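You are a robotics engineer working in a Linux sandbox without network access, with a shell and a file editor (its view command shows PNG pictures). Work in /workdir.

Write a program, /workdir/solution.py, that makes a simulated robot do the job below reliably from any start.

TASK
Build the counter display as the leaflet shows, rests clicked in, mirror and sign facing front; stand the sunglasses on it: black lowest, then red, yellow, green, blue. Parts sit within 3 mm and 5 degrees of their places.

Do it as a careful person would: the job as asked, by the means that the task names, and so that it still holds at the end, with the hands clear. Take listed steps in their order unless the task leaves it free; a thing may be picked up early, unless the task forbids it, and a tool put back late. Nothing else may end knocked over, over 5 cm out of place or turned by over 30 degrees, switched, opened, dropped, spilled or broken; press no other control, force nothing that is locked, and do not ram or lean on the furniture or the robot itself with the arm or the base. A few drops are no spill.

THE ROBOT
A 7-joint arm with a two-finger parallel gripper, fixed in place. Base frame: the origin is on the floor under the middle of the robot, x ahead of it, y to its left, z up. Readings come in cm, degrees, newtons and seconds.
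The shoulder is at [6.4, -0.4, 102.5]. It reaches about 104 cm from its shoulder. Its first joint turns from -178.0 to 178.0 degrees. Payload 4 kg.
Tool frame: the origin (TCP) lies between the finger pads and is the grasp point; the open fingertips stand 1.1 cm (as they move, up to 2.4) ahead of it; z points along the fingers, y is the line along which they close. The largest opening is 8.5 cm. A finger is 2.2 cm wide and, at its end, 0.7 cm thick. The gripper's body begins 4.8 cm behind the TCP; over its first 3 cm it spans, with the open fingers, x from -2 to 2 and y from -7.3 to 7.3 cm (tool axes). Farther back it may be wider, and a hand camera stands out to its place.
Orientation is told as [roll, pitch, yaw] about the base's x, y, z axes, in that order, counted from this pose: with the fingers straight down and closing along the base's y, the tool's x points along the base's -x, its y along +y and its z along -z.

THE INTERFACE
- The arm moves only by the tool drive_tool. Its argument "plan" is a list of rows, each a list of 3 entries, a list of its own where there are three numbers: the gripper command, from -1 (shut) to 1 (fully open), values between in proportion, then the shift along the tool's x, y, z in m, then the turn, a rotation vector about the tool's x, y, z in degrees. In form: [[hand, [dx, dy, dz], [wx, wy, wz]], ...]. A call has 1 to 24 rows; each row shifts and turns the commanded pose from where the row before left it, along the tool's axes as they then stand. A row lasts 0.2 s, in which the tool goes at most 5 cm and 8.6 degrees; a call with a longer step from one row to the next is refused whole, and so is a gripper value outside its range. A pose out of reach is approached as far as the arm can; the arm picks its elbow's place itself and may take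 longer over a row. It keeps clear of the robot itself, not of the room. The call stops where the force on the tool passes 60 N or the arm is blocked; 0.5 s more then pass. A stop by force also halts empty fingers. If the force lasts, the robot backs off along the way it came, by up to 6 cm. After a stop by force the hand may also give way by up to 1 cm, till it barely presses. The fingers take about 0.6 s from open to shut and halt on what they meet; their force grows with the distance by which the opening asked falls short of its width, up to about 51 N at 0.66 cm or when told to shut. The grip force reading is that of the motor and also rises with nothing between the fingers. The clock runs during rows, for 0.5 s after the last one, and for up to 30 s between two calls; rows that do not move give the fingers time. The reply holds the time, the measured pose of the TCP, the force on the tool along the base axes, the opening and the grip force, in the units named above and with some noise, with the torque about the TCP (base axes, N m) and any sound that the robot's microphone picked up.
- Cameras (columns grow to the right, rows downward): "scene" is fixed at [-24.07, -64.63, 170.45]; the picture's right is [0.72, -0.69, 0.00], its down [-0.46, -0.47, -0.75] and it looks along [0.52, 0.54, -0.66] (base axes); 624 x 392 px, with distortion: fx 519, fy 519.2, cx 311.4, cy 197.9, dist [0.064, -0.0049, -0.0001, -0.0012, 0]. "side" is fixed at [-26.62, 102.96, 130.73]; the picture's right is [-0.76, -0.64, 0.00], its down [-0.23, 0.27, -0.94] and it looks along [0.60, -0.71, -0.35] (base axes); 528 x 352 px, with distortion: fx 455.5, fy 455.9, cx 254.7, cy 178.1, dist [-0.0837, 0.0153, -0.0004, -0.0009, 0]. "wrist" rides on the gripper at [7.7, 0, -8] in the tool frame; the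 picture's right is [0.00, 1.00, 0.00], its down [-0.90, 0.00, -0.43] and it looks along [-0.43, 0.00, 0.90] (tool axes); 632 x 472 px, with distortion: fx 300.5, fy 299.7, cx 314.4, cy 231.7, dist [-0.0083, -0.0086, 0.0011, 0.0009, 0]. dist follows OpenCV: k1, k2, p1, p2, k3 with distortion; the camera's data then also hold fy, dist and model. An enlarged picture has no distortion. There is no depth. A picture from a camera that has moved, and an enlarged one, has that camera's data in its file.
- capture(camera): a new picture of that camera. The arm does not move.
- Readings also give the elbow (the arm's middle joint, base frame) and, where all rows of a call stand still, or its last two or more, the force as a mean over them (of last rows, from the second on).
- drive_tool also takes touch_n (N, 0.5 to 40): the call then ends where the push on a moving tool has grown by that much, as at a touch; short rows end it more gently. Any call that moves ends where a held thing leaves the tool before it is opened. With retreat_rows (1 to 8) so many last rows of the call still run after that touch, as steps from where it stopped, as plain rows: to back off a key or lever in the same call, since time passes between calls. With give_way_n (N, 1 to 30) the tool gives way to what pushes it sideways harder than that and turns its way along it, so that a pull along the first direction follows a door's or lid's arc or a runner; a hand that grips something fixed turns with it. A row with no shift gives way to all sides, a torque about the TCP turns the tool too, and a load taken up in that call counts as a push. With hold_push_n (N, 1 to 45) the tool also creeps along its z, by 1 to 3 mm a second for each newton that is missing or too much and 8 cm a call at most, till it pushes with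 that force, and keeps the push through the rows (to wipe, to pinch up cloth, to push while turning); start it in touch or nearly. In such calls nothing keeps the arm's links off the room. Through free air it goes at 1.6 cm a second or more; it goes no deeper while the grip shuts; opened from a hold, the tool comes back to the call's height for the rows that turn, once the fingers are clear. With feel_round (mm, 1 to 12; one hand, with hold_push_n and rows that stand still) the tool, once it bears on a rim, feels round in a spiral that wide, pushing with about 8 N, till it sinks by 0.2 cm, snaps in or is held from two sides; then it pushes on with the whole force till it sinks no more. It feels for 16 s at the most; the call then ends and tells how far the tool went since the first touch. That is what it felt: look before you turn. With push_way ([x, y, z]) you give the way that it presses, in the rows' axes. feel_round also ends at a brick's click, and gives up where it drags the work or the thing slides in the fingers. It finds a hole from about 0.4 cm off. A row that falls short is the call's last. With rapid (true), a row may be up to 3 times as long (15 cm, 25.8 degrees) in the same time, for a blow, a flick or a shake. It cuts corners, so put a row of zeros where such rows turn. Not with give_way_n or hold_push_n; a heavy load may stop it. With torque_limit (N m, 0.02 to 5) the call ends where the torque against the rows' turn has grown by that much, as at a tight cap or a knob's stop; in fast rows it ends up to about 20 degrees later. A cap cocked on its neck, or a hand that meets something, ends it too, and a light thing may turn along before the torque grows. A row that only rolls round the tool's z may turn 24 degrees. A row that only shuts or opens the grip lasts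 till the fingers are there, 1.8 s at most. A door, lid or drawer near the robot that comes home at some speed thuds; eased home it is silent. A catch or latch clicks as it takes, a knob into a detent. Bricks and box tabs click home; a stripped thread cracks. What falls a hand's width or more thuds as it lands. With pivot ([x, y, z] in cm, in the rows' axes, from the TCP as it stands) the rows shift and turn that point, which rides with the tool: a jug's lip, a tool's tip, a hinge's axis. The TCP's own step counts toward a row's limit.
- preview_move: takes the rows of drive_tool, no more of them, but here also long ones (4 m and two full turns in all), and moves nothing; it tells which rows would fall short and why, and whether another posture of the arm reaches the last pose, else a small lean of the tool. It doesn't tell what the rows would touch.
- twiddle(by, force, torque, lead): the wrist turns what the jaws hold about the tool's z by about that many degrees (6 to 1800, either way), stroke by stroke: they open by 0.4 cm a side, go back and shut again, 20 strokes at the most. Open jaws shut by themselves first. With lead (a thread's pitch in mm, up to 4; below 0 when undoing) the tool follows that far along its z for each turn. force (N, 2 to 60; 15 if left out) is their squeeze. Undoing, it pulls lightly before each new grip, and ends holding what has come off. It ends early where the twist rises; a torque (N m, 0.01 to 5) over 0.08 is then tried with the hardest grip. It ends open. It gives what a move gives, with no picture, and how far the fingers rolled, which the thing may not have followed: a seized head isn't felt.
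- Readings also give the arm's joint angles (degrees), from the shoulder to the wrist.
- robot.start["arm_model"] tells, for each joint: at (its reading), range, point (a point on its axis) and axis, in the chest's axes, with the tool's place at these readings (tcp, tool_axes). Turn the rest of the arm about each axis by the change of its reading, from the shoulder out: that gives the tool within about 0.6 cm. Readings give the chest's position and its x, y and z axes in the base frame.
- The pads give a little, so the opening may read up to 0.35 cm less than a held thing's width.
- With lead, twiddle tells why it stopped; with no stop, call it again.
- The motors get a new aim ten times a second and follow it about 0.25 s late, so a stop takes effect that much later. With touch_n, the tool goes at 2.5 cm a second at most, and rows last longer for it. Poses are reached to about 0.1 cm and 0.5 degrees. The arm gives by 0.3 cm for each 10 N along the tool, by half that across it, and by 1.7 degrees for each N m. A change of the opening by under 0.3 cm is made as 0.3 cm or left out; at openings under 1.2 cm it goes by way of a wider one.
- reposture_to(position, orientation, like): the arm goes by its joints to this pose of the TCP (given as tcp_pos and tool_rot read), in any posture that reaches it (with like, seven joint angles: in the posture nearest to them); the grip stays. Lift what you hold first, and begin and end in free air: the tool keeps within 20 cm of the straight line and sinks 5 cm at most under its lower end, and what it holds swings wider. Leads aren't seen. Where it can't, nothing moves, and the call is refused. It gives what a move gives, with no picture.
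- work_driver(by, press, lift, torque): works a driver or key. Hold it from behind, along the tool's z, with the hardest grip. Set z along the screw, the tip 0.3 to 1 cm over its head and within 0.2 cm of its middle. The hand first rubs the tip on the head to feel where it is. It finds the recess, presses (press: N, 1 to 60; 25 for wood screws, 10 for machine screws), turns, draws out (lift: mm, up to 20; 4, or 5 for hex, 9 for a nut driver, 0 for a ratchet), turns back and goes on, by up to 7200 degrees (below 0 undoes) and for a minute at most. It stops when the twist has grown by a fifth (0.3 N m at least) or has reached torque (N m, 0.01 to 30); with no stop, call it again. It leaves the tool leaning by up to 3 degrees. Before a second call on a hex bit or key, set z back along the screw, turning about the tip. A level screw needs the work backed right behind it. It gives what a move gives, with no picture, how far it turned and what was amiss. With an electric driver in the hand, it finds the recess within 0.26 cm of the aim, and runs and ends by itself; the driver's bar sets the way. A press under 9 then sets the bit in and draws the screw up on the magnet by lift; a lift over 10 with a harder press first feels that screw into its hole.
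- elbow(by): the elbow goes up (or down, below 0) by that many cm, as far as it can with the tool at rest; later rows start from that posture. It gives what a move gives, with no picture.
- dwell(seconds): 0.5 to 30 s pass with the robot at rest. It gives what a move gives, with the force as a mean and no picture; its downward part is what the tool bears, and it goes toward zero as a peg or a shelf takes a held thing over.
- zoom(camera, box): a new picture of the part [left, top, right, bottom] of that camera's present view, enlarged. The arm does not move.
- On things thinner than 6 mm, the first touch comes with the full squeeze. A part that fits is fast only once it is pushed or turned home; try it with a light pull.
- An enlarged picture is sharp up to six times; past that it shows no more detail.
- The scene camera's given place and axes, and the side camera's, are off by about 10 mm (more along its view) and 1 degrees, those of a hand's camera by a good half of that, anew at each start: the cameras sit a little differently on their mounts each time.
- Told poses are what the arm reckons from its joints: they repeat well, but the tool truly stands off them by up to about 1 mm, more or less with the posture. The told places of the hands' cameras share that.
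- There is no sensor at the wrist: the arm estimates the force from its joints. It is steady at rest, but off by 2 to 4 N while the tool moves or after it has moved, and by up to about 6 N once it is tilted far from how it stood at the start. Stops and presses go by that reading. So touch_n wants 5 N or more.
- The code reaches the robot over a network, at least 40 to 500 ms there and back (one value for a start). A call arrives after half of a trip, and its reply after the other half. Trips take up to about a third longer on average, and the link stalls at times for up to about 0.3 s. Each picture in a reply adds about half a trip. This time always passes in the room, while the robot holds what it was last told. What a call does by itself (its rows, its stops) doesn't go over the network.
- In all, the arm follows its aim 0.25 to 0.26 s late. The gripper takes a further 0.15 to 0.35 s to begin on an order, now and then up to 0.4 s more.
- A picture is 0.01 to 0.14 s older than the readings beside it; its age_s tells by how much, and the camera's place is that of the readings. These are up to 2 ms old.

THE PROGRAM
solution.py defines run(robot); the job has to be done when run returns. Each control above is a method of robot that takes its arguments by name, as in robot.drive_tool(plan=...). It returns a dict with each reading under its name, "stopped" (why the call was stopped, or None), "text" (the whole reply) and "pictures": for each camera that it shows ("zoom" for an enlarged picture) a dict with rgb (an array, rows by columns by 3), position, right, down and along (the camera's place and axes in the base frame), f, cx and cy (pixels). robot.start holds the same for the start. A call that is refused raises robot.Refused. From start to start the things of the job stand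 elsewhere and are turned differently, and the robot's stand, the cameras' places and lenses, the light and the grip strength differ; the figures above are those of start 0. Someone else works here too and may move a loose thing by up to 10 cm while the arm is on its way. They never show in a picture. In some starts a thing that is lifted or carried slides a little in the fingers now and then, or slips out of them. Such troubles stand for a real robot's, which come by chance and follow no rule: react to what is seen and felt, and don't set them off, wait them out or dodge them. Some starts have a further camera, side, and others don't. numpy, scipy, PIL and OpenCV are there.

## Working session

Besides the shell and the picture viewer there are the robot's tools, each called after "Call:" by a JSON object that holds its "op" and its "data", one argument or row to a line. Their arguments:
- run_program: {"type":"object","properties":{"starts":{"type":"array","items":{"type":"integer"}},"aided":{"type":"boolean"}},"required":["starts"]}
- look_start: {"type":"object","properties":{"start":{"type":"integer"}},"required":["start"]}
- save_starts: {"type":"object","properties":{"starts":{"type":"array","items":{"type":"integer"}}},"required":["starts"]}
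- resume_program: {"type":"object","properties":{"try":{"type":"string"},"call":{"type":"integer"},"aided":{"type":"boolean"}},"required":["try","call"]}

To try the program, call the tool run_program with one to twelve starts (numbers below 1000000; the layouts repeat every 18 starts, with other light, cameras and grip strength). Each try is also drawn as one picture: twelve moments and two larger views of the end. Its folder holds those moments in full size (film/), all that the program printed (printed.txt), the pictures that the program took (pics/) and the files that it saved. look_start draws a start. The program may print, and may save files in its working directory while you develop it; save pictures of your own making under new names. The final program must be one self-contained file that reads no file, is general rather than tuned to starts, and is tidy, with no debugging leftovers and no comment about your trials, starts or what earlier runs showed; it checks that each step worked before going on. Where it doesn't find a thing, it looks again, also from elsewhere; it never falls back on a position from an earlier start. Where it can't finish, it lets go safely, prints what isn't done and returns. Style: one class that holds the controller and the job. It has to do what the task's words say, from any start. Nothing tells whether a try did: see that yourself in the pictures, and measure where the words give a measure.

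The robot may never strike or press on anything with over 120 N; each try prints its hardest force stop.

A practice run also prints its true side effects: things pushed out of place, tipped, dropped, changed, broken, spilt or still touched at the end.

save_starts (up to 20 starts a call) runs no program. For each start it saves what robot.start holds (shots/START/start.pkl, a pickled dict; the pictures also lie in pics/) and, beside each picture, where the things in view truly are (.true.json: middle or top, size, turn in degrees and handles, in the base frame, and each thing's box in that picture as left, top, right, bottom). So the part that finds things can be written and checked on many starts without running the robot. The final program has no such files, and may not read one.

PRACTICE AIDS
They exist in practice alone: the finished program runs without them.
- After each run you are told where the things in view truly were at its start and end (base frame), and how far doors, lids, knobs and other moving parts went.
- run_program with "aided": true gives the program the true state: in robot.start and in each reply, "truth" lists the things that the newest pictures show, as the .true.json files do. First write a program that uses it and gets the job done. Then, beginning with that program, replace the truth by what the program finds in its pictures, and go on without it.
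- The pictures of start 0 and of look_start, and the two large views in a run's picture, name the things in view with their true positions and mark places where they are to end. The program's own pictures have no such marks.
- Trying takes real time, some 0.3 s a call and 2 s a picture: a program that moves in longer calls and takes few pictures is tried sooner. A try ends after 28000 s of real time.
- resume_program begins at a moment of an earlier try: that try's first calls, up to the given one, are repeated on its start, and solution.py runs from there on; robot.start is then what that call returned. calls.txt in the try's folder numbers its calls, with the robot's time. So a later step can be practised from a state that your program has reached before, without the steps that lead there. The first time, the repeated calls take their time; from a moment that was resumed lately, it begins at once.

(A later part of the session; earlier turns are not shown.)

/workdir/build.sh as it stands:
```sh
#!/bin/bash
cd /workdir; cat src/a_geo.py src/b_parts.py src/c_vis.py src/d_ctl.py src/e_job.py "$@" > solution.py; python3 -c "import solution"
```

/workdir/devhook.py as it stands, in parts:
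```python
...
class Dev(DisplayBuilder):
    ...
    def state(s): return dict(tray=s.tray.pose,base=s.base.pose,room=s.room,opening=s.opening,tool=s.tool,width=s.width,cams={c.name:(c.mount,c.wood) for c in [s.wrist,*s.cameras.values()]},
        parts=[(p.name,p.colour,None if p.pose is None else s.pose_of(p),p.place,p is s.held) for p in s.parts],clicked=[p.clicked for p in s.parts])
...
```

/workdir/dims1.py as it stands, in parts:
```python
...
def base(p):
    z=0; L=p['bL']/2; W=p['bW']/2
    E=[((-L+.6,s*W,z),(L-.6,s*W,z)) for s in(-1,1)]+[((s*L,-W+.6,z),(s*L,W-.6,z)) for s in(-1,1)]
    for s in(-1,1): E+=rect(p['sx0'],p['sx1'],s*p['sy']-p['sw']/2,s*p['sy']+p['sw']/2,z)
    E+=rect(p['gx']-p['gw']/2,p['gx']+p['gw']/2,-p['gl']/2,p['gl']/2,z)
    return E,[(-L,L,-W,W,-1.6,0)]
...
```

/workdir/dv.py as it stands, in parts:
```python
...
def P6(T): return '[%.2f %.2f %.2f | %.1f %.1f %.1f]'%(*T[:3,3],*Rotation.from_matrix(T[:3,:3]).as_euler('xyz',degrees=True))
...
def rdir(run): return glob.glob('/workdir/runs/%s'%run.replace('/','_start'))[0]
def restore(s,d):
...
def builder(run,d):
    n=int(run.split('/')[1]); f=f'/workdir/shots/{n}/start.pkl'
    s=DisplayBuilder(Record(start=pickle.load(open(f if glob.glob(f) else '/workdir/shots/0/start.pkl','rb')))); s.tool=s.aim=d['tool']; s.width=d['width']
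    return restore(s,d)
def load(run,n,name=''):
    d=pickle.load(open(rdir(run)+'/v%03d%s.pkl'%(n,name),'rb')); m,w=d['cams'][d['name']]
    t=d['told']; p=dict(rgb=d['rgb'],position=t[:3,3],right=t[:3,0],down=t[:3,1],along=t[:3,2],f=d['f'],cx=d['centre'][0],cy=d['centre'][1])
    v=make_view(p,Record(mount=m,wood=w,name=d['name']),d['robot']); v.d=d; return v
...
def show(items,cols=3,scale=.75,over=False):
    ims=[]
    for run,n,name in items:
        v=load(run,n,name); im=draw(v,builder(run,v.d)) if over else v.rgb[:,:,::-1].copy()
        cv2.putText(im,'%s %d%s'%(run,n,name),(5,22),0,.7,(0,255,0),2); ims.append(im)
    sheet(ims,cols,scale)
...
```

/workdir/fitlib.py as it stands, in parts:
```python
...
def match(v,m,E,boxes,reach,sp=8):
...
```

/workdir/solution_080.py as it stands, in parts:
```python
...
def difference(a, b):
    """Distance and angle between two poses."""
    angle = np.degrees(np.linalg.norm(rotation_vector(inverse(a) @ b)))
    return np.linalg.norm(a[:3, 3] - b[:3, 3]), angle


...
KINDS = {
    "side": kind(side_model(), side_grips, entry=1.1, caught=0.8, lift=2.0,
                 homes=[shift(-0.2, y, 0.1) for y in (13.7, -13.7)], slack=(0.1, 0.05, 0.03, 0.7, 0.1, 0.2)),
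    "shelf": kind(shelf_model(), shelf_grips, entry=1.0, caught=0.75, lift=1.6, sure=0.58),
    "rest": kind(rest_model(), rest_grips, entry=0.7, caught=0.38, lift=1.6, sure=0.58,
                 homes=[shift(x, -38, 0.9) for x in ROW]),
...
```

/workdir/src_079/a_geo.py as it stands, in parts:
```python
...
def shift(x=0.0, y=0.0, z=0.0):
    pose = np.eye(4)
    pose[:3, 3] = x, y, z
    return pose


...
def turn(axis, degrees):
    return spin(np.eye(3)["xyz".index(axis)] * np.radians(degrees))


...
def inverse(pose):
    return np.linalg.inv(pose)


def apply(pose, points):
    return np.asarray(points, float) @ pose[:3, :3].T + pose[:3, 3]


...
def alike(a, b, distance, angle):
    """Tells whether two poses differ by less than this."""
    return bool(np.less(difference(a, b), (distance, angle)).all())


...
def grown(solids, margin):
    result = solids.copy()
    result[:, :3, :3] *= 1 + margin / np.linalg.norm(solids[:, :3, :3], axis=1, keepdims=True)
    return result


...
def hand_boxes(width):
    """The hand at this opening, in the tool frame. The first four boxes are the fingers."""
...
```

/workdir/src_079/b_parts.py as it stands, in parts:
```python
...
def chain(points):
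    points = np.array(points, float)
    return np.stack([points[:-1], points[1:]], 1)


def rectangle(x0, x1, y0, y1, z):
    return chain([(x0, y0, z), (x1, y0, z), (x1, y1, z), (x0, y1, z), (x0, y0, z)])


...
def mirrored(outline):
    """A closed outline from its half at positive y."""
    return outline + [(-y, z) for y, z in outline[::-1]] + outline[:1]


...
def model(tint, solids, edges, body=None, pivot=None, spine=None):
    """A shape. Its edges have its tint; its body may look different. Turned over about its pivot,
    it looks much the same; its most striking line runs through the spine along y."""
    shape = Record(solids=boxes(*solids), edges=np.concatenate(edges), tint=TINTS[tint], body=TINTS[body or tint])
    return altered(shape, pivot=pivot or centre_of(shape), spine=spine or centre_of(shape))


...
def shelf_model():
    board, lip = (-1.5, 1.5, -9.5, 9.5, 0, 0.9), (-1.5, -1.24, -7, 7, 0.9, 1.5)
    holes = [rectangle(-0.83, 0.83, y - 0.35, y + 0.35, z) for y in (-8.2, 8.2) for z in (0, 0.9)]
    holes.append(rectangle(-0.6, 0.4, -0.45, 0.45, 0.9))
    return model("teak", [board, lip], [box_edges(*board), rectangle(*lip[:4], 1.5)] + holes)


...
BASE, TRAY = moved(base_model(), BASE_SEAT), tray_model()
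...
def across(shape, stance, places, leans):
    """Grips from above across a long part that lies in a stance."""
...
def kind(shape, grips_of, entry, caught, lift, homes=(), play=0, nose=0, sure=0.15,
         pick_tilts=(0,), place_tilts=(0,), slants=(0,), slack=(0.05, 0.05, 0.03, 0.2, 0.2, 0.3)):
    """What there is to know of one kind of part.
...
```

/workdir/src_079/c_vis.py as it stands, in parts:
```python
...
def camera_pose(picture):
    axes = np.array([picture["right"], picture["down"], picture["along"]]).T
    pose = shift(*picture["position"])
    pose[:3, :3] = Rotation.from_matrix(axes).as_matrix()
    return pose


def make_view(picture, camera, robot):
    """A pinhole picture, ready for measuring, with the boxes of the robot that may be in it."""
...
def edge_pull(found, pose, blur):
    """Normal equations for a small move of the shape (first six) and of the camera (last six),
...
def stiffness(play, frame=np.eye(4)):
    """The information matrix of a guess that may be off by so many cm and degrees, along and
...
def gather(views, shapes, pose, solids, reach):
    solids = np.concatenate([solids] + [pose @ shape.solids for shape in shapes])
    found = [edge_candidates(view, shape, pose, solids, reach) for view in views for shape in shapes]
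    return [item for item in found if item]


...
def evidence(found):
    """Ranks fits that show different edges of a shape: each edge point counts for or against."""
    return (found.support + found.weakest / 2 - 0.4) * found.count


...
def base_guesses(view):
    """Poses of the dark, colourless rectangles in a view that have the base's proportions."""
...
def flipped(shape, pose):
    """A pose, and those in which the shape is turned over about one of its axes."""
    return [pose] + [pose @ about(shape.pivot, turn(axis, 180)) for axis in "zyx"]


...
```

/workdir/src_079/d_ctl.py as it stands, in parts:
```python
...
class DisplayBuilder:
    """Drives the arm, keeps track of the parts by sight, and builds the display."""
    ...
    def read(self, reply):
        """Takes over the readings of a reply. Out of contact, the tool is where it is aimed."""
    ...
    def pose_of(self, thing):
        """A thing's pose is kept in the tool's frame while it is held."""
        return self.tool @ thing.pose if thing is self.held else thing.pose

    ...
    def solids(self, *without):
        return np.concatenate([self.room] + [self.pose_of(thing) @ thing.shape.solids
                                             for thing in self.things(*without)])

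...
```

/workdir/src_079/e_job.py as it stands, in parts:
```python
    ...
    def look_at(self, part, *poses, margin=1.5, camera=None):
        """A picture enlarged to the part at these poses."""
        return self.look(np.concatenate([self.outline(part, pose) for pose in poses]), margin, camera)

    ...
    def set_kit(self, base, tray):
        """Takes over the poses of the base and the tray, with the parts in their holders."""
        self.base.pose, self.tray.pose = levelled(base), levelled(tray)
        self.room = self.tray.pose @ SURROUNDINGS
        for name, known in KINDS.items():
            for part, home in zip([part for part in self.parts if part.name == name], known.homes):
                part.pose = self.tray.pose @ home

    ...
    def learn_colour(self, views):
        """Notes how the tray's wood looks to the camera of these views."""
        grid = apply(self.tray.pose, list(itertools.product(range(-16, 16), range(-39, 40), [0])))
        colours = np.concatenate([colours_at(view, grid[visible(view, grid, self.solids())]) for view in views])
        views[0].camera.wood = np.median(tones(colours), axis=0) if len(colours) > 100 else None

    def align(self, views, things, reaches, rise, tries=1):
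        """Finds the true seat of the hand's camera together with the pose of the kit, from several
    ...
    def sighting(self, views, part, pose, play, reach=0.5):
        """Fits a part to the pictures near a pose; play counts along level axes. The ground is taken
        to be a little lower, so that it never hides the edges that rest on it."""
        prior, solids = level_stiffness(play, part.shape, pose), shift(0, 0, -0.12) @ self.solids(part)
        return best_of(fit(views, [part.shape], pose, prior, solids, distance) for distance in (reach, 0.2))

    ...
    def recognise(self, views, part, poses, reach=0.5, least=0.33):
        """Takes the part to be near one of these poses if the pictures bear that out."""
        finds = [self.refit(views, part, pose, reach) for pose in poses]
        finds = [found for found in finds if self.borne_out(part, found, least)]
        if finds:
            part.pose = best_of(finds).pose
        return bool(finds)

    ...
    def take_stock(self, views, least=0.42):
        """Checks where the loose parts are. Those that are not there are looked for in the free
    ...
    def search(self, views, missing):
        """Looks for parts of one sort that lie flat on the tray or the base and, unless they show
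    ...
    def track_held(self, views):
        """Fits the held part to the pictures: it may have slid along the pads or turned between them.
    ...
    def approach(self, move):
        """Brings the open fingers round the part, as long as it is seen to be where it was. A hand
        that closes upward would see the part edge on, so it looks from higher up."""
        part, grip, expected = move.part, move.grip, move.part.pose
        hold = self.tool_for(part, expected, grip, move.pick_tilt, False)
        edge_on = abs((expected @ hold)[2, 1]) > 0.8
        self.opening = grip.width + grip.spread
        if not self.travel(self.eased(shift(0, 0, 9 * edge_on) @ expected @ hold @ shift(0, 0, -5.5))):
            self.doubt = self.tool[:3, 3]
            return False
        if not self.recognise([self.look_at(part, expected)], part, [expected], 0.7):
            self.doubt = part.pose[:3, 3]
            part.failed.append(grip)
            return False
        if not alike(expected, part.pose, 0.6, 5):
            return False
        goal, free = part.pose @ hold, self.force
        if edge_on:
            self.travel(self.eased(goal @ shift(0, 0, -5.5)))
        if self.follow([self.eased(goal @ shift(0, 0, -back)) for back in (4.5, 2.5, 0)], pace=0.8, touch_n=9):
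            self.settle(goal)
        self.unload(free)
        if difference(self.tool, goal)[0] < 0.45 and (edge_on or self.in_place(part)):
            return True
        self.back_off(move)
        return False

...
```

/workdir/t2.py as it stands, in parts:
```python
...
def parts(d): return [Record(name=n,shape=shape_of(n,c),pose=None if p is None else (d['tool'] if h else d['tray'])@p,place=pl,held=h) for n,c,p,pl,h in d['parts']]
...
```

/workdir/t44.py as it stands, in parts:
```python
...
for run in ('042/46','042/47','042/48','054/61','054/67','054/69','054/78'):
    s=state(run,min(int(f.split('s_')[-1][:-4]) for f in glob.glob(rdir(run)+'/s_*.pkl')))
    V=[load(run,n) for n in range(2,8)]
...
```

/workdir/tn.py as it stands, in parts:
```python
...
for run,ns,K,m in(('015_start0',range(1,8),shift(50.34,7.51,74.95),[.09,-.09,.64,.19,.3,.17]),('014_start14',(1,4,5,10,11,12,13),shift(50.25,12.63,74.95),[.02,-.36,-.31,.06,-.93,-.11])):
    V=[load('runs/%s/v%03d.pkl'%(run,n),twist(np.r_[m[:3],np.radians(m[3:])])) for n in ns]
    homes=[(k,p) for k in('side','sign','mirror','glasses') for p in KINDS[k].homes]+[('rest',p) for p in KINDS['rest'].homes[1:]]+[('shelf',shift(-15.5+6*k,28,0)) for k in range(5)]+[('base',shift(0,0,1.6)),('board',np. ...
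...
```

```bash
cd /workdir && grep -n -i "shelf" -A9 src/b_parts.py | cut -c1-150 | head -120
cat > t80.py <<'E'
exec(open('dv.py').read())
import os
R='runs/080_start127/pics/'
s=DisplayBuilder(Record(start=pickle.load(open('shots/127/start.pkl','rb'))))
def pic(n,w=8.5):
    p=json.load(open(R+'%03d_zoom.json'%n)); p['rgb']=cv2.imread(R+'%03d_zoom.png'%n)[:,:,::-1].copy()
    tool=camera_pose(p)@inverse(s.wrist_seat)
    return make_view(p,s.wrist,(tool@grown(hand_boxes(w),.15))[:13])
if not os.path.exists('t80.pkl'):
    K=shift(55.3,12.5,74.92); s.set_kit(K,K)
    V=[pic(n) for n in (8,10,13,15,19,22,5)]; sides=s.parts[:2]
    for tries in (8,1):
        s.learn_colour(V); print(s.align(V,[s.base,s.tray]+sides,(2.0,1.2,.6,.3),.003,tries))
    print(s.align(V,[s.base,s.tray],(.3,.15,.1),.003))
    s.take_stock(V[:-1],.33)
    d=dict(tray=s.tray.pose,base=s.base.pose,room=s.room,opening=s.opening,tool=s.tool,width=s.width,cams={'wrist':(s.wrist.mount,s.wrist.wood)},parts=[(p.name,p.colour,p.pose,p.place,False) for p in s.parts],clicked=[False]*19)
    pickle.dump(d,open('t80.pkl','wb'))
restore(s,pickle.load(open('t80.pkl','rb')))
if __name__=='__main__':
    print(P6(s.wrist.mount),s.wrist.wood)
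    for p in s.parts: print(p.name,None if p.pose is None else P6(p.pose))
    sh=[p for p in s.parts if p.name=='shelf']
    for p in sh[1:]: p.pose=None
    p=sh[0]; true=shift(65.1,43.6,74.95)@turn('z',183)
    for n,w in ((195,5),(198,5),(202,4),(205,4),(209,4),(212,4)):
        v=pic(n,w)
        for g in flipped(p.shape,true)[:2]:
            f=s.sighting([v],p,g,(.4,.4,.08,.5,.5,3),.7); print(n,'%.3f/%.3f %d ev %.1f'%(f.support,f.weakest,f.count,evidence(f)),P6(f.pose))
E
python3 t80.py
```

```text
77:def shelf_model():
78-    board, lip = (-1.5, 1.5, -9.5, 9.5, 0, 0.9), (-1.5, -1.24, -7, 7, 0.9, 1.5)
79-    holes = [rectangle(-0.83, 0.83, y - 0.35, y + 0.35, z) for y in (-8.2, 8.2) for z in (0, 0.9)]
80-    holes.append(rectangle(-0.6, 0.4, -0.45, 0.45, 0.9))
81-    return model("teak", [board, lip], [box_edges(*board), rectangle(*lip[:4], 1.5)] + holes)
82-
83-
84-def rest_model():
85-    pieces = [(0.7, 1, -1.4, 1.4, 0, 4.2), (-1, 0.7, -0.6, 0.6, 0, 1.9),
86-              (-0.48, 0.48, -0.4, 0.4, -0.7, 0)]
--
225:def shelf_grips(shape):
226-    board = across(shape, np.eye(4), (0, -2.5, 2.5, -5, 5, -8.2, 8.2), range(-40, 41, 10))
227-    others = [grip for y in (0, -2.5, 2.5, -5, 5) for lean in (0, -10, 10)
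228-              for grip in grips("x", 0.26, (-1.37, y, 0.98 + corner(lean)), 0, [lean], 7 + abs(y) / 2)]
229-    for stance in stances_of(shape):
230-        if stance[2, 2] < 0.5:
231-            others += across(shape, stance, (0, -5, 5), (0, -20, 20))
232-    others += endwise(3.0, (0, 9.5, 0.85), (0, 20, 40), 3, 1.6)
233-    return watched(board + interim(others), [(0, -8.2, 0.9), (0, 8.2, 0.9)])
234-
--
316:    "shelf": kind(shelf_model(), shelf_grips, entry=1.0, caught=0.75, lift=1.6, sure=0.58),
317-    "rest": kind(rest_model(), rest_grips, entry=0.7, caught=0.38, lift=1.6, sure=0.58,
318-                 homes=[shift(x, -38, 0.9) for x in ROW]),
319-    "sign": kind(sign_model(), sign_grips, entry=1.1, caught=0.85, lift=1.8, homes=[shift(14.5, 28, 0.1)],
320-                 play=2, pick_tilts=(0, 3, 6, 7.5, 9, 11), slack=(0.05, 0.15, 0.03, 0.2, 2, 0.3)),
321-    "mirror": kind(mirror_model(), mirror_grips, entry=3.8, caught=0.9, lift=2.8, homes=[shift(14.5, -28.5, 0.1)],
322-                   play=2, nose=1.4, pick_tilts=(0, 2, 4), place_tilts=(0, 2, 4, 6, 8, 10, 13, 15, 17, 19),
323-                   slants=(0, -12, 12, -18, 18, -25, 25), slack=(0.05, 0.1, 0.03, 0.2, 1, 0.3)),
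324-    "glasses": kind(glasses_model(), glasses_grips, entry=1.9, caught=0.4, lift=2.6, play=6,
325-                    homes=[shift(x - 0.3, -25.2, 0) @ turn("y", 4) for x in ROW], pick_tilts=(2, 6, 11),
--
332:PLACES = ([("side", 0), ("side", 1)] + [(name, step) for name in ("shelf", "rest") for step in range(5)]
333-          + [("sign", 0), ("mirror", 0)] + [("glasses", step) for step in range(5)])
0.7435775944330347
0.7450682537861743
0.7445864002483711
[-0.61 0.02 -0.80 | 0.2 -0.0 -0.6] [ 4.96 -0.02  0.33]
side [54.92 26.33 75.40 | 0.4 0.1 0.0]
side [54.95 -1.06 75.39 | -0.0 0.1 -0.2]
shelf [39.70 40.61 75.22 | 0.0 0.0 -0.0]
shelf [45.68 40.60 75.20 | 0.0 -0.0 -0.0]
shelf [51.71 40.60 75.26 | 0.0 0.0 -0.1]
shelf [57.71 40.58 75.21 | 0.0 -0.0 -0.1]
shelf [64.98 43.68 75.26 | -0.0 0.0 -177.6]
rest [40.17 -25.34 76.14 | -0.0 -0.0 -0.3]
rest [46.18 -25.35 76.14 | -0.0 -0.0 -0.5]
rest [52.17 -25.31 76.14 | -0.0 -0.1 -0.2]
rest [58.18 -25.32 76.11 | -0.0 0.0 -0.4]
rest [67.26 -25.71 76.21 | 150.0 -90.0 162.3]
sign [69.72 40.61 75.35 | -0.0 0.1 -0.1]
mirror [69.74 -15.89 75.34 | 0.0 -0.2 -0.1]
glasses [57.84 -12.50 75.20 | 0.0 4.3 -0.5]
glasses [39.89 -12.55 75.26 | 0.1 3.4 -0.2]
glasses [63.85 -12.53 75.24 | 0.1 3.6 -0.1]
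glasses [45.82 -12.54 75.23 | 0.1 4.1 -0.2]
glasses [51.89 -12.49 75.21 | 0.1 3.4 -0.4]
195 0.827/0.670 242 ev 184.3 [64.92 43.71 75.09 | 0.4 0.0 -177.5]
195 0.771/0.759 293 ev 219.9 [64.96 43.71 75.13 | -0.4 -0.0 2.5]
198 0.835/0.784 239 ev 197.6 [64.98 43.65 75.06 | -0.6 0.0 -177.5]
198 0.721/0.671 241 ev 158.3 [65.04 43.66 75.04 | 0.6 0.1 2.5]
202 0.783/0.330 245 ev 134.2 [64.94 43.73 75.03 | 0.1 0.0 -177.5]
202 0.769/0.742 295 ev 218.2 [64.99 43.72 75.12 | -0.3 -0.0 2.6]
205 0.837/0.790 241 ev 200.6 [64.98 43.68 75.06 | -0.6 0.0 -177.5]
205 0.715/0.666 241 ev 156.2 [65.04 43.68 75.04 | 0.6 0.1 2.5]
209 0.804/0.621 245 ev 175.0 [64.91 43.73 75.09 | 0.4 0.0 -177.6]
209 0.753/0.740 295 ev 213.4 [64.95 43.73 75.13 | -0.3 -0.0 2.5]
212 0.834/0.771 241 ev 197.6 [64.99 43.67 75.06 | -0.6 0.0 -177.5]
212 0.705/0.610 241 ev 147.1 [65.05 43.68 75.02 | 0.6 0.1 2.5]
```

```bash
cd /workdir && sed -n 1,76p src/b_parts.py; nproc; grep -h "seen shelf" runs/0{42,47,53,67,71,79}_*/log.txt | wc -l; grep "seen shelf" runs/0{42,47,53,67,71,79}_*/log.txt | grep -E "1[78][0-9]\.[0-9]\]" | cut -c1-130
```

```text
# ---------------------------------------------------------------------------- the kit

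STEP_RUN, STEP_RISE = 4.8, 2.8
BASE_HEIGHT = 1.6
GLASSES_ORDER = ("black", "red", "yellow", "green", "blue")

# Ranges of brightness, redness and yellowness (see tones), counted from those of the tray.
TINTS = {"wood": [(-1.3, 0.7, -0.06, 0.12, -0.13, 0.35)],
         "teak": [(-1.3, 0.5, 0.04, 0.3, -0.2, 0.5)],
         "white": [(-0.8, 1.5, -0.1, 0.1, -0.55, -0.12)], "bright white": [(-0.1, 1.5, -0.1, 0.1, -0.55, -0.1)],
         "white and teal": [(-1.5, 1.5, -2, 0.1, -0.7, -0.12)], "teal": [(-2.5, 1, -3, -0.11, -0.9, -0.1)],
         "black": [(-4, -0.15, -0.14, 0.12, -0.55, -0.15), (-4, -1.15, -0.14, 0.12, -0.55, 0.05)],
         "smoked": [(-4, -0.15, -0.14, 0.12, -0.55, -0.15), (-4, -0.75, -0.14, 0.08, -0.55, 0.12)],
         "red": [(-2, 1, 0.3, 4, -0.7, 0.3)], "yellow": [(-1.5, 1, -1.5, -0.1, 0.45, 4)],
         "green": [(-2, 1, -4, -0.25, -0.35, 0.42)], "blue": [(-2, 1, -0.6, 0.25, -4, -0.52)]}


def chain(points):
    points = np.array(points, float)
    return np.stack([points[:-1], points[1:]], 1)


def rectangle(x0, x1, y0, y1, z):
    return chain([(x0, y0, z), (x1, y0, z), (x1, y1, z), (x0, y1, z), (x0, y0, z)])


def box_edges(x0, x1, y0, y1, z0, z1):
    uprights = [((x, y, z0), (x, y, z1)) for x in (x0, x1) for y in (y0, y1)]
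    return np.concatenate([rectangle(x0, x1, y0, y1, z0), rectangle(x0, x1, y0, y1, z1), uprights])


def plate_edges(outline, axis, half):
    """The edges of a plate with this outline, whose thickness runs along the given axis."""
    faces = [np.insert(np.array(outline, float), axis, depth, axis=1) for depth in (-half, half)]
    return np.concatenate([chain(face) for face in faces] + [np.stack(faces, 1)])


def mirrored(outline):
    """A closed outline from its half at positive y."""
    return outline + [(-y, z) for y, z in outline[::-1]] + outline[:1]


def centre_of(shape):
    return np.average(shape.solids[:, :3, 3], 0, np.abs(np.linalg.det(shape.solids)))


def model(tint, solids, edges, body=None, pivot=None, spine=None):
    """A shape. Its edges have its tint; its body may look different. Turned over about its pivot,
    it looks much the same; its most striking line runs through the spine along y."""
    shape = Record(solids=boxes(*solids), edges=np.concatenate(edges), tint=TINTS[tint], body=TINTS[body or tint])
    return altered(shape, pivot=pivot or centre_of(shape), spine=spine or centre_of(shape))


def base_model():
    rim = [np.array([((-13.9, y, z), (13.9, y, z)), ((x, -8.9, z), (x, 8.9, z))])
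           for x, y in ((-14.5, -9.5), (14.5, 9.5)) for z in (0, -BASE_HEIGHT)]
    slots = [rectangle(-8.66, 11.66, y - 0.44, y + 0.44, 0) for y in (-8.2, 8.2)]
    slots.append(rectangle(-13.69, -13.11, -7.18, 7.18, 0))
    return model("black", [(-14.5, 14.5, -9.5, 9.5, -BASE_HEIGHT, 0)], rim + slots)


def side_model():
    outline, solids = [(-9.4, 0), (-9.4, 1.1), (-13, 1.1)], [(-9.4, 10.6, -0.3, 0.3, 0, 1.2)]
    for step in range(5):
        x, z = -13 + STEP_RUN * step, 2.7 + STEP_RISE * step
        outline += [(x, z), (x + 1.6, z), (x + 1.6, z + 0.85), (x + 1.72, z + 0.97),
                    (x + 3.08, z + 0.97), (x + 3.2, z + 0.85), (x + 3.2, z), (x + STEP_RUN, z)]
        solids += [(x, 13, -0.3, 0.3, 1.1, z), (x + 1.6, x + 3.2, -0.3, 0.3, z - 0.1, z + 0.85)]
    outline += [(11, 18.6), (11.82, 18.6), (11.82, 16.2), (12.18, 16.2), (12.18, 18.6),
                (13, 18.6), (13, 1.1), (10.6, 1.1), (10.6, 0), (-9.4, 0)]
    solids.append((11, 13, -0.3, 0.3, 1.1, 18.6))
    return model("white", solids, [plate_edges(outline, 1, 0.3)], "bright white")


2
566
runs/042_start37/log.txt:   seen shelf True 0.84/0.84 233 [0.14 0.05 -0.03 | 0.0 0.1 -179.9] 
runs/042_start45/log.txt:   seen shelf False 0.01/0.00 239 [-0.08 -0.00 0.00 | -0.0 -0.0 -179.8] 
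runs/067_start83/log.txt:   seen shelf True 0.82/0.80 234 [-0.07 0.17 -0.00 | -0.2 0.1 -180.0] 
runs/067_start88/log.txt:   seen shelf False 0.01/0.00 265 [-0.30 -0.05 -0.00 | 0.0 0.0 -180.0] 
runs/071_start101/log.txt:   seen shelf True 0.83/0.82 240 [-0.03 0.03 -0.02 | -0.1 0.1 -179.9] grep: runs/047_*/log.txt: No such file or directory
grep: runs/053_*/log.txt: No such file or directory
grep: runs/047_*/log.txt: No such file or directory
grep: runs/053_*/log.txt: No such file or directory
```

```bash
cd /workdir && for r in 042_start37 067_start83 071_start101; do echo $r; grep -B3 -A8 -E "seen shelf True.*1[78][0-9]\.[0-9]\]" runs/$r/log.txt | cut -c1-170; done; for r in 042 067 071 079; do ls runs/${r}_*/v*.pkl 2>/dev/null | wc -l; done
cat > t81.py <<'E'
# collect single approach views of shelves
exec(open('dv.py').read())
import re,os
items=[]
for f in sorted(glob.glob('runs/0[4-7]*_start*/log.txt')):
    d=os.path.dirname(f); run=os.path.basename(d).replace('_start','/'); L=open(f).read().split('\n')
    for i,l in enumerate(L):
        if l.startswith('   seen shelf True'):
            m=re.match(r'   v(\d+)',L[i-1])
            if m and os.path.exists(d+'/v%03d.pkl'%int(m[1])):
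                first=L[i-2].startswith('MOVE'); flip=bool(re.search(r'1[78]\d\.\d\]',l))
                items.append((run,int(m[1]),first,flip))
print(len(items),sum(i[2] for i in items)); pickle.dump(items,open('t81.pkl','wb'))
E
python3 t81.py
```

```text
042_start37
   seated True 0.81/0.79 767 [-0.03 -0.04 -0.02 | 0.0 -0.4 -0.0] 
MOVE t395 c211 shelf 4 from [9.75 31.04 0.06 | -0.1 -0.3 2.5] grip 3.0 [0.   2.5  0.34] dir [ 0.    0.17 -0.98] cam [0. 1. 0.] tilts 0 0 cost 3.5 
   v51 t405 c214 q [33 71 -5 24 -4 80 59] w 4.64
   seen shelf True 0.84/0.84 233 [0.14 0.05 -0.03 | 0.0 0.1 -179.9] 
   picked False w 4.64 F [ 0.9 -1.6  0.6]
MOVE t405 c214 shelf 4 from [9.89 31.09 0.03 | 0.1 0.3 -177.4] grip 3.0 [0.   0.   0.34] dir [ 0.   -0.17 -0.98] cam [-0. -1.  0.] tilts 0 0 cost 4.1 
   v52 t407 c216 q [31 67 -2 32 -7 76 62] w 3.73
   seen shelf True 0.85/0.84 245 [-0.02 -0.01 -0.03 | 0.1 0.1 0.0] 
   v53 t413 c220 q [32 71 -3 33 -6 70 62] w 3.73
   seen shelf True 0.85/0.84 201 [0.00 -0.03 -0.03 | 0.0 0.0 -0.1] 
   picked True w 3.0 F [-1.6 -1.1 -2.2]
   v54 t426 c225 q [ 35  51  45  56 -23  84 -90] w 3.0
067_start83
   seated True 0.81/0.78 729 [0.04 0.02 -0.02 | 0.0 -1.1 -0.1] 
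MOVE t299 c149 shelf 3 from [7.95 33.86 0.06 | -0.1 -0.1 1.1] grip 3.0 [0.   0.   0.15] dir [ 0.  0. -1.] cam [-0. -1.  0.] tilts 0 0 cost 0.0 
   v31 t306 c151 q [  46   57   26   59  -23   69 -110] w 4.64
   seen shelf True 0.82/0.80 234 [-0.07 0.17 -0.00 | -0.2 0.1 -180.0] 
   picked False w 4.64 F [-0.1  0.7  1.3]
MOVE t306 c151 shelf 3 from [2.55 27.87 0.03 | 0.0 0.0 0.0] grip 3.0 [0.   0.   0.15] dir [ 0.  0. -1.] cam [-0. -1.  0.] tilts 0 0 cost 0.0 
   v32 t309 c153 q [  47   47   26   80  -22   58 -106] w 4.64
   seen shelf True 0.85/0.85 239 [-0.06 0.18 0.02 | 0.1 0.0 -0.1] 
   v33 t316 c157 q [  47   52   25   82  -24   52 -105] w 4.64
   seen shelf True 0.85/0.81 240 [0.02 -0.01 0.01 | 0.0 0.0 -0.0] 
   picked True w 3.0 F [ 0.  1. -1.]
   v34 t326 c162 q [ 23  33  31  90 -18  62 -77] w 3.0
071_start101
   seated True 0.82/0.77 577 [-0.02 -0.06 0.01 | 0.1 -0.4 -0.1] 
MOVE t382 c177 shelf 2 from [7.90 33.99 -0.02 | 0.0 -0.3 1.0] grip 3.0 [0.   0.   0.15] dir [ 0.  0. -1.] cam [-0. -1.  0.] tilts 0 0 cost 0.5 
   v37 t388 c179 q [  43   56   18   58  -16   68 -115] w 4.65
   seen shelf True 0.83/0.82 240 [-0.03 0.03 -0.02 | -0.1 0.1 -179.9] 
   picked False w 4.65 F [-1.3  0.1  1. ]
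MOVE t388 c179 shelf 2 from [7.87 34.02 -0.04 | -0.1 0.4 -178.9] grip 3.0 [0.   0.   0.15] dir [ 0.  0. -1.] cam [-0. -1.  0.] tilts 0 0 cost 0.8 
   v38 t396 c182 q [ 26  57 -22  58  20  68  46] w 4.65
   seen shelf True 0.83/0.82 240 [-0.01 0.04 -0.01 | 0.2 0.1 -0.0] 
   v39 t402 c186 q [ 27  62 -20  59  21  62  44] w 4.65
   seen shelf True 0.84/0.81 233 [-0.02 -0.02 0.02 | 0.1 0.1 0.0] 
   picked True w 3.01 F [-2.4  1.8 -1.5]
   v40 t418 c192 q [ 20  28  22 101 -13  53 -82] w 3.01
0
0
266
1922
145 74
```

```bash
cd /workdir && cat > t82.py <<'E'
exec(open('t80.py').read().split("if __name__")[0])
s127=s
board, lip = (-1.5, 1.5, -9.5, 9.5, 0, 0.9), (-1.5, -1.24, -7, 7, 0.9, 1.5)
holes = [rectangle(-0.83, 0.83, y - 0.35, y + 0.35, z) for y in (-8.2, 8.2) for z in (0, 0.9)]
holes.append(rectangle(-0.6, 0.4, -0.45, 0.45, 0.9))
A=shelf_model()
ups=np.array([((x,y,0),(x,y,.9)) for x in(-1.5,1.5) for y in(-9.5,9.5)])
top=chain([(-1.5,-7,.9),(-1.5,-9.5,.9),(1.5,-9.5,.9),(1.5,9.5,.9),(-1.5,9.5,.9),(-1.5,7,.9)])
B=model("teak",[board,lip],[rectangle(*board[:4],0),ups,top,rectangle(*lip[:4],1.5)]+holes)
foot=chain([(-1.5,-7,.9),(-1.24,-7,.9),(-1.24,7,.9),(-1.5,7,.9)])
lups=np.array([((x,y,.9),(x,y,1.5)) for x in(-1.5,-1.24) for y in(-7,7)])
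C=model("teak",[board,lip],[rectangle(*board[:4],0),ups,top,rectangle(*lip[:4],1.5),foot,lups]+holes)
from scipy.spatial import cKDTree
def dedup(V,shape,pose,solids):
    tot=0
    for it in gather(V,[shape],pose,solids,.1):
        w=edge_pull(it,pose,.02)[2]
        d=it.pixels[:,None]-it.pixels[None]
        ac=np.abs((d*it.across[:,None]).sum(2)); n=((ac<2)&(np.linalg.norm(d,axis=2)<12)).sum(1)
        tot+=((w-.4)/n).sum()*4
    return tot
def test(s,V,p,pose):
    out=[]
    for M in (A,B,C):
        p.shape=M
        F=[s.sighting(V,p,g,(.4,.4,.08,.5,.5,3),.7) for g in flipped(M,pose)[:2]]
        so=shift(0,0,-.12)@s.solids(p)
        out+=[(evidence(F[0])-evidence(F[1]))/F[0].count,F[0].support-F[1].support,(dedup(V,M,F[0].pose,so)-dedup(V,M,F[1].pose,so))/F[0].count]
    return np.array(out)
def cases():
    sh=[p for p in s127.parts if p.name=='shelf']
    for p in sh[1:]: p.pose=None
    for n,w in ((195,5),(198,5),(202,4),(205,4),(209,4),(212,4)): yield ('127',n),s127,[pic(n,w)],sh[0],shift(65,43.7,75.15)@turn('z',182.5)
    for run,n,first,flip in pickle.load(open('t81.pkl','rb')):
        v=load(run,n); b=builder(run,v.d)
        tgt=apply(b.tool,(0,0,5.5*first))
        p=min([p for p in b.parts if p.name=='shelf' and p.pose is not None],key=lambda p:np.linalg.norm(apply(inverse(p.pose),tgt)*(1,.2,1)))
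        yield (run,n),b,[v],p,flipped(p.shape,p.pose)[int(flip)]
if __name__=='__main__':
    R=[]
    for key,b,V,p,pose in cases():
        r=test(b,V,p,pose); R.append(r)
        if key[0]=='127' or r.min()<.02: print(key,(r*100).round(1))
    R=np.array(R)*100; print('mean',R.mean(0)); print('sd',R.std(0)); print('min',R.min(0))
E
sed -i "s/^R='runs/RR='runs/; s/open(R+/open(RR+/; s/imread(R+/imread(RR+/" t80.py; time python3 t82.py
```

```text
('127', 195) [-6.   6.3 10.6 10.3  6.6  9.4 12.7  8.3  8.2]
('127', 198) [17.9 10.1 13.6 18.1 10.3 13.9 24.1 14.5 12.1]
('127', 202) [-8.   5.   8.1  8.   5.3  7.1 11.4  7.7  6.5]
('127', 205) [19.3 11.  14.6 18.7 10.8 14.5 25.2 15.  12.4]
('127', 209) [-5.4  6.1  8.   9.5  6.   7.3 12.4  8.   6.4]
('127', 212) [20.7 12.3 17.4 21.  12.3 17.4 25.4 15.4 14.4]
mean [30.37 18.85 23.3  30.31 18.64 22.74 41.46 25.83 22.19]
sd [8.21 4.14 5.   6.77 4.13 4.57 9.66 5.93 7.1 ]
min [-8.    5.01  8.01  7.97  5.29  7.12 11.38  7.73  6.43]
real	1m13.181s
user	1m12.241s
sys	0m0.455s
```

```bash
cd /workdir && cat > t83.py <<'E'
exec(open('t82.py').read().split("if __name__=='__main__':\n    R=[]")[0])
import os
runs=sorted({os.path.basename(os.path.dirname(f)).replace('_start','/') for f in glob.glob('runs/07[19]_*/v007.pkl')})
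print(runs)
R=[];S=[];D=[]
for run in runs+['127']:
    if run=='127': b=restore(s127,pickle.load(open('t80.pkl','rb'))); V=[pic(n) for n in (8,10,13,15,19,22)]
    else:
        t=min(int(os.path.basename(f)[2:-4]) for f in glob.glob(rdir(run)+'/s_*.pkl')); b=state(run,t)
        V=[load(run,n) for n in range(2,8)]
        for v in V: v.pose=v.told@b.wrist.mount; v.camera.wood=b.wrist.wood
    for p in [p for p in b.parts if p.name=='shelf' and p.pose is not None]:
        r=[];sp=[];P=[]
        for M in (A,B,C):
            p.shape=M
            F=[b.sighting(V,p,g,(.4,.4,.08,.5,.5,3),.5) for g in flipped(M,p.pose)[:2]]
            r.append(100*(evidence(F[0])-evidence(F[1]))/F[0].count); sp+=[F[0].support,F[0].weakest]; P.append(F[0].pose)
        R.append(r);S.append(sp);D.append(np.r_[P[1][:3,3]-P[0][:3,3],P[2][:3,3]-P[0][:3,3]])
        if min(r)<3: print(run,P6(inverse(b.tray.pose)@p.pose),np.array(r))
R=np.array(R);print(R.mean(0),R.std(0),R.min(0));print(np.mean(S,0),np.min(S,0));print(np.mean(D,0)*10,np.abs(D).max(0)*10)
E
time python3 t83.py
```

```text
['071/101', '079/115', '079/116', '079/117', '079/118', '079/119', '079/120', '079/121', '079/122', '079/123', '079/124', '079/125', '079/126']
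071/101 [7.89 34.02 -0.03 | 0.0 0.1 -178.9] [-0.23 14.53 18.87]
079/115 [-9.52 27.97 -0.02 | -0.0 -0.0 0.0] [-3.63  6.07 16.36]
079/115 [-3.50 27.99 0.01 | -0.0 0.0 0.0] [-9.61 -6.2   4.27]
079/115 [3.72 30.09 -0.08 | -0.0 -0.0 -2.9] [-1.31  3.56  7.99]
079/115 [9.59 28.48 -0.03 | -0.0 -0.1 0.5] [-0.62  5.3   2.97]
079/119 [7.87 34.02 0.04 | -0.0 0.1 -178.9] [ 0.14 14.86 19.68]
[15.7  19.52 21.31] [8.4  8.29 9.62] [-9.61 -6.2   2.97]
[0.77 0.72 0.78 0.73 0.77 0.72] [0.63 0.55 0.64 0.55 0.61 0.5 ]
[ 0.01 -0.    0.01 -0.03 -0.    0.08] [0.31 0.04 0.31 0.5  0.09 0.37]
real	0m35.945s
user	0m35.796s
sys	0m0.151s
```

```bash
cd /workdir && python3 - <<'E'
import re
def sub(f,a,b):
    t=open(f).read(); assert t.count(a)==1,(f,t.count(a)); open(f,'w').write(t.replace(a,b))
sub('src/b_parts.py','''    return model("teak", [board, lip], [box_edges(*board), rectangle(*lip[:4], 1.5)] + holes)
''','''    top = chain([(x, y, 0.9) for y, x in mirrored([(7, -1.24), (7, -1.5), (9.5, -1.5), (9.5, 1.5)])])
    rims = [rectangle(*board[:4], 0), uprights(*board), top, uprights(*lip), rectangle(*lip[:4], 1.5)]
    return model("teak", [board, lip], rims + holes)
''')
sub('src/b_parts.py','''def box_edges(x0, x1, y0, y1, z0, z1):
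    uprights = [((x, y, z0), (x, y, z1)) for x in (x0, x1) for y in (y0, y1)]
    return np.concatenate([rectangle(x0, x1, y0, y1, z0), rectangle(x0, x1, y0, y1, z1), uprights])
''','''def uprights(x0, x1, y0, y1, z0, z1):
    return np.array([((x, y, z0), (x, y, z1)) for x in (x0, x1) for y in (y0, y1)], float)


def box_edges(*box):
    return np.concatenate([rectangle(*box[:4], z) for z in box[4:]] + [uprights(*box)])
''')
sub('src/e_job.py','''        if not self.recognise([self.look_at(part, expected)], part, [expected], 0.7):
            self.doubt = part.pose[:3, 3]
            part.failed.append(grip)
            return False
        if not alike(expected, part.pose, 0.6, 5):
            return False
''','''        seen = self.recognise([self.look_at(part, expected)], part, [expected], 0.7)
        if not seen or not alike(expected, part.pose, 0.6, 5):
            self.doubt = None if seen else part.pose[:3, 3]
            part.failed.append(grip)
            return False
''')
E
grep -n "uprights" src/*.py; grep -n "edges" src/e_job.py src/c_vis.py src/b_parts.py | grep "shape.edges"
cat > t84.py <<'E'
exec(open('dv.py').read())
import os,re
board, lip = (-1.5, 1.5, -9.5, 9.5, 0, 0.9), (-1.5, -1.24, -7, 7, 0.9, 1.5)
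holes = [rectangle(-0.83, 0.83, y - 0.35, y + 0.35, z) for y in (-8.2, 8.2) for z in (0, 0.9)]
holes.append(rectangle(-0.6, 0.4, -0.45, 0.45, 0.9))
A=model("teak", [board, lip], [box_edges(*board), rectangle(*lip[:4], 1.5)] + holes); C=shelf_model()
H=[];G=[];Z=[]
_f=fit; LAST=[]
def fit(*a,**k): r=_f(*a,**k); LAST.append(r); return r
for run in ['079/%d'%n for n in (115,117,119,121,123,125)]:
    for f in sorted(glob.glob(rdir(run)+'/v???.pkl')):
        d=pickle.load(open(f,'rb')); held=[p for p in d['parts'] if p[4]]
        if not held or held[0][0] not in('shelf','rest','glasses'): continue
        n=int(f[-7:-4]); v=load(run,n); b=builder(run,d); out=[]
        if held[0][0]=='shelf':
            p0=b.held.pose
            for M in (A,C):
                b.held.shape=M; b.held.pose=p0; b.gripped=b.width; del LAST[:]; ok=b.track_held([v]); out.append(np.r_[ok,LAST[0].support,b.pose_of(b.held)[:3,3]])
            H.append(np.r_[out[0][:2],out[1][:2],10*(out[1]-out[0])[2:]])
        else:
            sh=[p for p in b.built.values() if p.name=='shelf']; host=min(sh,key=lambda p:np.linalg.norm((p.pose-b.pose_of(b.held))[:2,3]))
            if np.linalg.norm((host.pose-b.pose_of(b.held))[:2,3])>2: continue
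            for M in (A,C):
                r=fit([v],[M],host.pose,stiffness(host.kind.slack),b.solids(host),.3); out.append(np.r_[r.support,r.pose[:3,3]])
            G.append(np.r_[out[0][0],out[1][0],10*(out[1]-out[0])[1:]])
for X in (H,G):
    X=np.array(X); print(len(X),'mean',X.mean(0),'\n min',X.min(0),'\n max',X.max(0))
E
time python3 t84.py
```

```text
src/b_parts.py:29:def uprights(x0, x1, y0, y1, z0, z1):
src/b_parts.py:34:    return np.concatenate([rectangle(*box[:4], z) for z in box[4:]] + [uprights(*box)])
src/b_parts.py:85:    rims = [rectangle(*board[:4], 0), uprights(*board), top, uprights(*lip), rectangle(*lip[:4], 1.5)]
src/e_job.py:865:        middle = part.shape.edges.reshape(-1, 3).mean(0)
src/c_vis.py:71:    ends, depth = project(view, apply(pose, shape.edges))
src/c_vis.py:77:    way = shape.edges[edge, 1] - shape.edges[edge, 0]
src/c_vis.py:78:    points = shape.edges[edge, 0] + way * (share / counts[edge])[:, None]
src/c_vis.py:164:    middle = apply(pose, shape.edges.reshape(-1, 3)).mean(0)
src/b_parts.py:140:    return Record(solids=pose @ shape.solids, edges=apply(pose, shape.edges), tint=shape.tint)
src/b_parts.py:154:    points, centre, poses = shape.edges.reshape(-1, 3), centre_of(shape), []
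src/b_parts.py:195:    x, _, z = apply(stance, shape.edges.reshape(-1, 3)).T
60 mean [ 1.    0.83  1.    0.81 -0.06  0.    0.01] 
 min [ 1.    0.74  1.    0.74 -0.13 -0.02 -0.04] 
 max [1.   0.87 1.   0.84 0.04 0.06 0.07]
120 mean [ 0.77  0.77  0.02 -0.   -0.  ] 
 min [ 0.52  0.54 -0.08 -0.07 -0.03] 
 max [0.86 0.86 0.22 0.06 0.02]
real	0m19.908s
user	0m19.002s
sys	0m0.825s
```

```bash
cd /workdir && ./build.sh && cat > t85.py <<'E'
exec(open('dv.py').read())
import os,time
import solution_080 as O
for k in KINDS:
    a,b=KINDS[k],O.KINDS[k]
    print(k,len(a.stances),len(b.stances),len(a.grips),len(b.grips),max(np.abs(x-y).max() for x,y in zip(a.stances,b.stances)),max(np.abs(x.pose-y.pose).max()+abs(x.cost-y.cost) for x,y in zip(a.grips,b.grips)))
for run in ['079/%d'%n for n in range(115,127)]:
    t=min(int(os.path.basename(f)[2:-4]) for f in glob.glob(rdir(run)+'/s_*.pkl')); b=state(run,t)
    V=[load(run,n) for n in range(2,8)]
    for v in V: v.pose=v.told@b.wrist.mount; v.camera.wood=b.wrist.wood
    sh=[p for p in b.parts if p.name=='shelf']; old=[p.pose for p in sh]
    for p in sh: p.pose=None
    b.search(V,list(sh))
    print(run,[None if p.pose is None else tuple(np.round(min(difference(p.pose,o) for o in old),2).tolist()) for p in sh])
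E
time python3 t85.py
```

```text
side 2 2 35 35 0.0 0.0
shelf 4 4 402 402 0.0 0.0
rest 5 5 178 178 0.0 0.0
sign 2 2 380 380 0.0 0.0
mirror 2 2 162 162 0.0 0.0
glasses 2 2 112 112 0.0 0.0
079/115 [(0.27, 0.12), (0.49, 0.73), (0.3, 2.19), (0.09, 0.22), (0.12, 0.24)]
079/116 [(0.02, 0.02), (0.03, 0.71), (0.01, 0.01), (0.03, 0.02), (0.01, 0.05)]
079/117 [(0.01, 0.01), (0.01, 0.03), (0.04, 0.03), (0.01, 0.01), (0.02, 0.03)]
079/118 [(0.02, 0.02), (0.01, 0.01), (0.03, 0.01), (0.01, 0.01), (0.01, 0.09)]
079/119 [(0.01, 0.02), (0.02, 0.02), (0.04, 0.03), (0.03, 0.02), (0.01, 0.02)]
079/120 [(0.01, 0.01), (0.0, 0.01), (0.03, 0.03), (0.01, 0.05), (0.02, 0.01)]
079/121 [(0.01, 0.01), (0.04, 0.03), (0.01, 0.01), (0.01, 0.02), (0.04, 0.02)]
079/122 [(0.01, 0.04), (0.05, 0.05), (0.01, 0.02), (0.01, 0.04), (0.02, 0.01)]
079/123 [(0.01, 0.01), (0.02, 0.02), (0.01, 0.01), (0.01, 0.05), (0.02, 0.01)]
079/124 [(0.02, 0.04), (0.02, 0.02), (0.02, 0.01), (0.01, 0.03), (0.01, 0.06)]
079/125 [(0.01, 0.02), (0.02, 0.02), (0.02, 0.01), (0.01, 0.01), (0.01, 0.04)]
079/126 [(0.01, 0.01), (0.02, 0.01), (0.04, 0.03), (0.02, 0.02), (0.01, 0.03)]
real	4m44.890s
user	4m43.584s
sys	0m0.976s
```

```bash
cd /workdir && grep -n "tray\|STOCK\|search\|seen shelf" runs/079_start115/log.txt | head -30 | cut -c1-190; head -20 runs/079_start115/log.txt | cut -c1-150
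```

```text
17:  search shelf   v11 159s [-9.52 27.97 -0.02 | -0.0 -0.0 0.0]  hunch[-9.52 27.97 -0.02 | -0.0 -0.0 0.0]
18:  search shelf   v11 159s [-3.50 27.99 0.01 | -0.0 0.0 0.0]  
19:  search shelf   v11 159s [-15.84 30.18 -0.04 | 0.0 -0.0 178.7]  
20:  search shelf   v11 159s [3.72 30.09 -0.08 | -0.0 -0.0 -2.9]  
21:  search shelf   v11 159s [9.59 28.48 -0.03 | -0.0 -0.1 0.5]  
22:STOCK True 6 v11
34:tray [45.32 17.38 74.84 | 0.0 0.0 -0.2] base [0.08 0.01 0.00 | 0.0 0.0 0.0] mount [0.04 -0.07 -0.21 | -0.1 0.6 -0.1] wood [4.87 0.04 0.35] True
71:   seen shelf True 0.85/0.85 239 [-0.05 0.03 0.00 | 0.0 0.0 -0.1] 
73:   seen shelf True 0.82/0.81 228 [0.00 -0.01 0.01 | 0.0 0.0 -0.0] 
90:   seen shelf True 0.79/0.77 239 [-0.04 0.02 0.02 | 0.0 -0.0 -0.1] 
92:   seen shelf True 0.78/0.76 227 [-0.01 -0.01 0.01 | 0.0 -0.0 -0.0] 
109:   seen shelf True 0.84/0.82 241 [-0.04 0.03 0.04 | 0.2 0.0 0.0] 
111:   seen shelf True 0.82/0.79 225 [-0.00 -0.00 0.02 | 0.0 0.0 -0.0] 
128:   seen shelf True 0.86/0.83 242 [0.06 0.04 0.02 | -0.2 0.0 -0.1] 
130:   seen shelf True 0.82/0.80 219 [0.02 0.01 -0.00 | 0.1 0.0 0.1] 
147:   seen shelf True 0.85/0.82 240 [-0.06 0.06 0.05 | 0.2 -0.0 -0.1] 
149:   seen shelf True 0.84/0.83 232 [-0.01 -0.02 0.01 | -0.0 0.0 -0.0] 
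   v1 t12 c4 q [ 22   7   7  88   5  66 -16] w 8.51
   v2 t15 c6 q [ -3   8  19  86 -11  68  24] w 8.51
   v3 t19 c8 q [ 42  23  -1  67  14  75 -44] w 8.51
   v4 t22 c10 q [ 15  21   5  69   2  70 -11] w 8.51
   v5 t25 c12 q [ 35   4  -3  90  12  75 -39] w 8.51
   v6 t30 c14 q [ 12  17  21  90   3  78 -83] w 8.51
   v7 t33 c16 q [  55   22    6   78   15   86 -140] w 8.51
   v8 t39 c18 q [-82   8 -27 111 -21  66  63] w 8.51
   v9 t44 c20 q [  51   33  -42   85   48   76 -104] w 8.51
   v10 t52 c23 q [ 30  45 -17  45  -2  95  49] w 8.51
   v11 t55 c25 q [-18   7  -9 100 -20  72 104] w 8.51
  stock not glasses False 0.18/0.11 316 [0.02 -0.00 0.01 | 0.0 -0.3 -0.3] 
  stock not glasses False 0.16/0.08 350 [0.01 -0.01 0.01 | 0.0 -0.0 -0.3] 
  stock not glasses False 0.16/0.06 376 [-0.01 -0.02 0.00 | 0.0 -0.1 -0.4] 
  stock not glasses False 0.14/0.08 379 [-0.01 0.04 -0.01 | 0.0 -0.1 -0.3] 
  stock not glasses False 0.16/0.10 390 [0.02 0.01 0.00 | 0.0 -0.1 -0.2] 
  search shelf   v11 159s [-9.52 27.97 -0.02 | -0.0 -0.0 0.0]  hunch[-9.52 27.97 -0.02 | -0.0 -0.0 0.0]
  search shelf   v11 159s [-3.50 27.99 0.01 | -0.0 0.0 0.0]  
  search shelf   v11 159s [-15.84 30.18 -0.04 | 0.0 -0.0 178.7]  
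  search shelf   v11 159s [3.72 30.09 -0.08 | -0.0 -0.0 -2.9]  
```

```bash
cd /workdir && for f in runs/0{42,67,71,79}_*/log.txt; do echo -n "$(basename $(dirname $f) | cut -c10-):$(grep -m1 STOCK $f | awk '{print $4}') "; done; echo; sed -n '/^def base_guesses/,/^def /p' src/c_vis.py; cat > t86.py <<'E'
exec(open('dv.py').read())
for n in range(1,6):
    v=load('079/115',n); G=base_guesses(v)
    print(n,[(P6(f.pose),round(f.support,2)) for f in (fit([v],[BASE],g,stiffness([3,3,3,.3,.3,5]),np.zeros((0,4,4)),1.5) for g in G)])
show([('079/115',n,'') for n in range(1,6)],3,.66)
E
python3 t86.py
```

```text
37:v7 38:v7 39:v7 40:v7 41:v7 42:v7 43:v7 44:v7 45:v7 46:v7 47:v7 48:v7 79:v7 80:v7 81:v7 82:v7 83:v7 84:v7 85:v7 86:v7 87:v7 88:v7 93:v7 96:v7 100:v7 101:v7 103:v7 89:v7 90:v7 91:v7 92:v7 94:v7 95:v7 97:v7 98:v7 99:v7 115:v11 116:v7 117:v7 118:v7 119:v7 120:v7 121:v7 122:v7 123:v7 124:v7 125:v7 126:v7 
def base_guesses(view):
    """Poses of the dark, colourless rectangles in a view that have the base's proportions."""
    bright, _, yellow = np.moveaxis(tones(cv2.GaussianBlur(view.smooth, (0, 0), 1.5)), -1, 0)
    free = cv2.erode(uncovered(view, view.robot), np.ones((9, 9), np.uint8))
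    eye, guesses = view.pose[:3, 3], []
    for darker, paler in itertools.product((0.35, 0.6, 0.85, 1.1), (0.12, 0.25)):
        mask = (bright < np.percentile(bright, 70) - darker) & (yellow < np.percentile(yellow, 90) - paler)
        mask = cv2.morphologyEx(mask * free, cv2.MORPH_OPEN, np.ones((9, 9), np.uint8))
        for contour in cv2.findContours(mask, cv2.RETR_EXTERNAL, cv2.CHAIN_APPROX_NONE)[0]:
            pixels = contour[:, 0].astype(float)
            if cv2.contourArea(contour) < 3000 or not in_picture(view, pixels).all():
                continue
            flat = on_plane(view, pixels, eye[2] - 50)[:, :2].astype(np.float32)
            middle, size, angle = cv2.minAreaRect(flat)
            if not 1.35 < max(size) / min(size) < 1.75 or cv2.contourArea(flat) < 0.8 * np.prod(size):
                continue
            angle = (angle + (90 if size[0] < size[1] else 0) + 90) % 180 - 90
            centre = eye + (np.r_[middle, eye[2] - 50] - eye) * np.sqrt(29 * 19 / np.prod(size))
            guesses.append(shift(*centre) @ turn("z", angle) @ inverse(BASE_SEAT))
    return guesses


def plan_view(views, frame, height, tint, solids):
1 []
2 []
3 []
4 []
5 [('[45.75 17.76 75.43 | -0.0 -0.0 -0.4]', np.float64(0.78)), ('[45.75 17.76 75.42 | -0.0 -0.0 -0.4]', np.float64(0.78)), ('[45.75 17.76 75.42 | -0.0 -0.0 -0.4]', np.float64(0.78)), ('[45.75 17.76 75.42 | -0.0 -0.0 -0.4]', np.float64(0.78))]
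```

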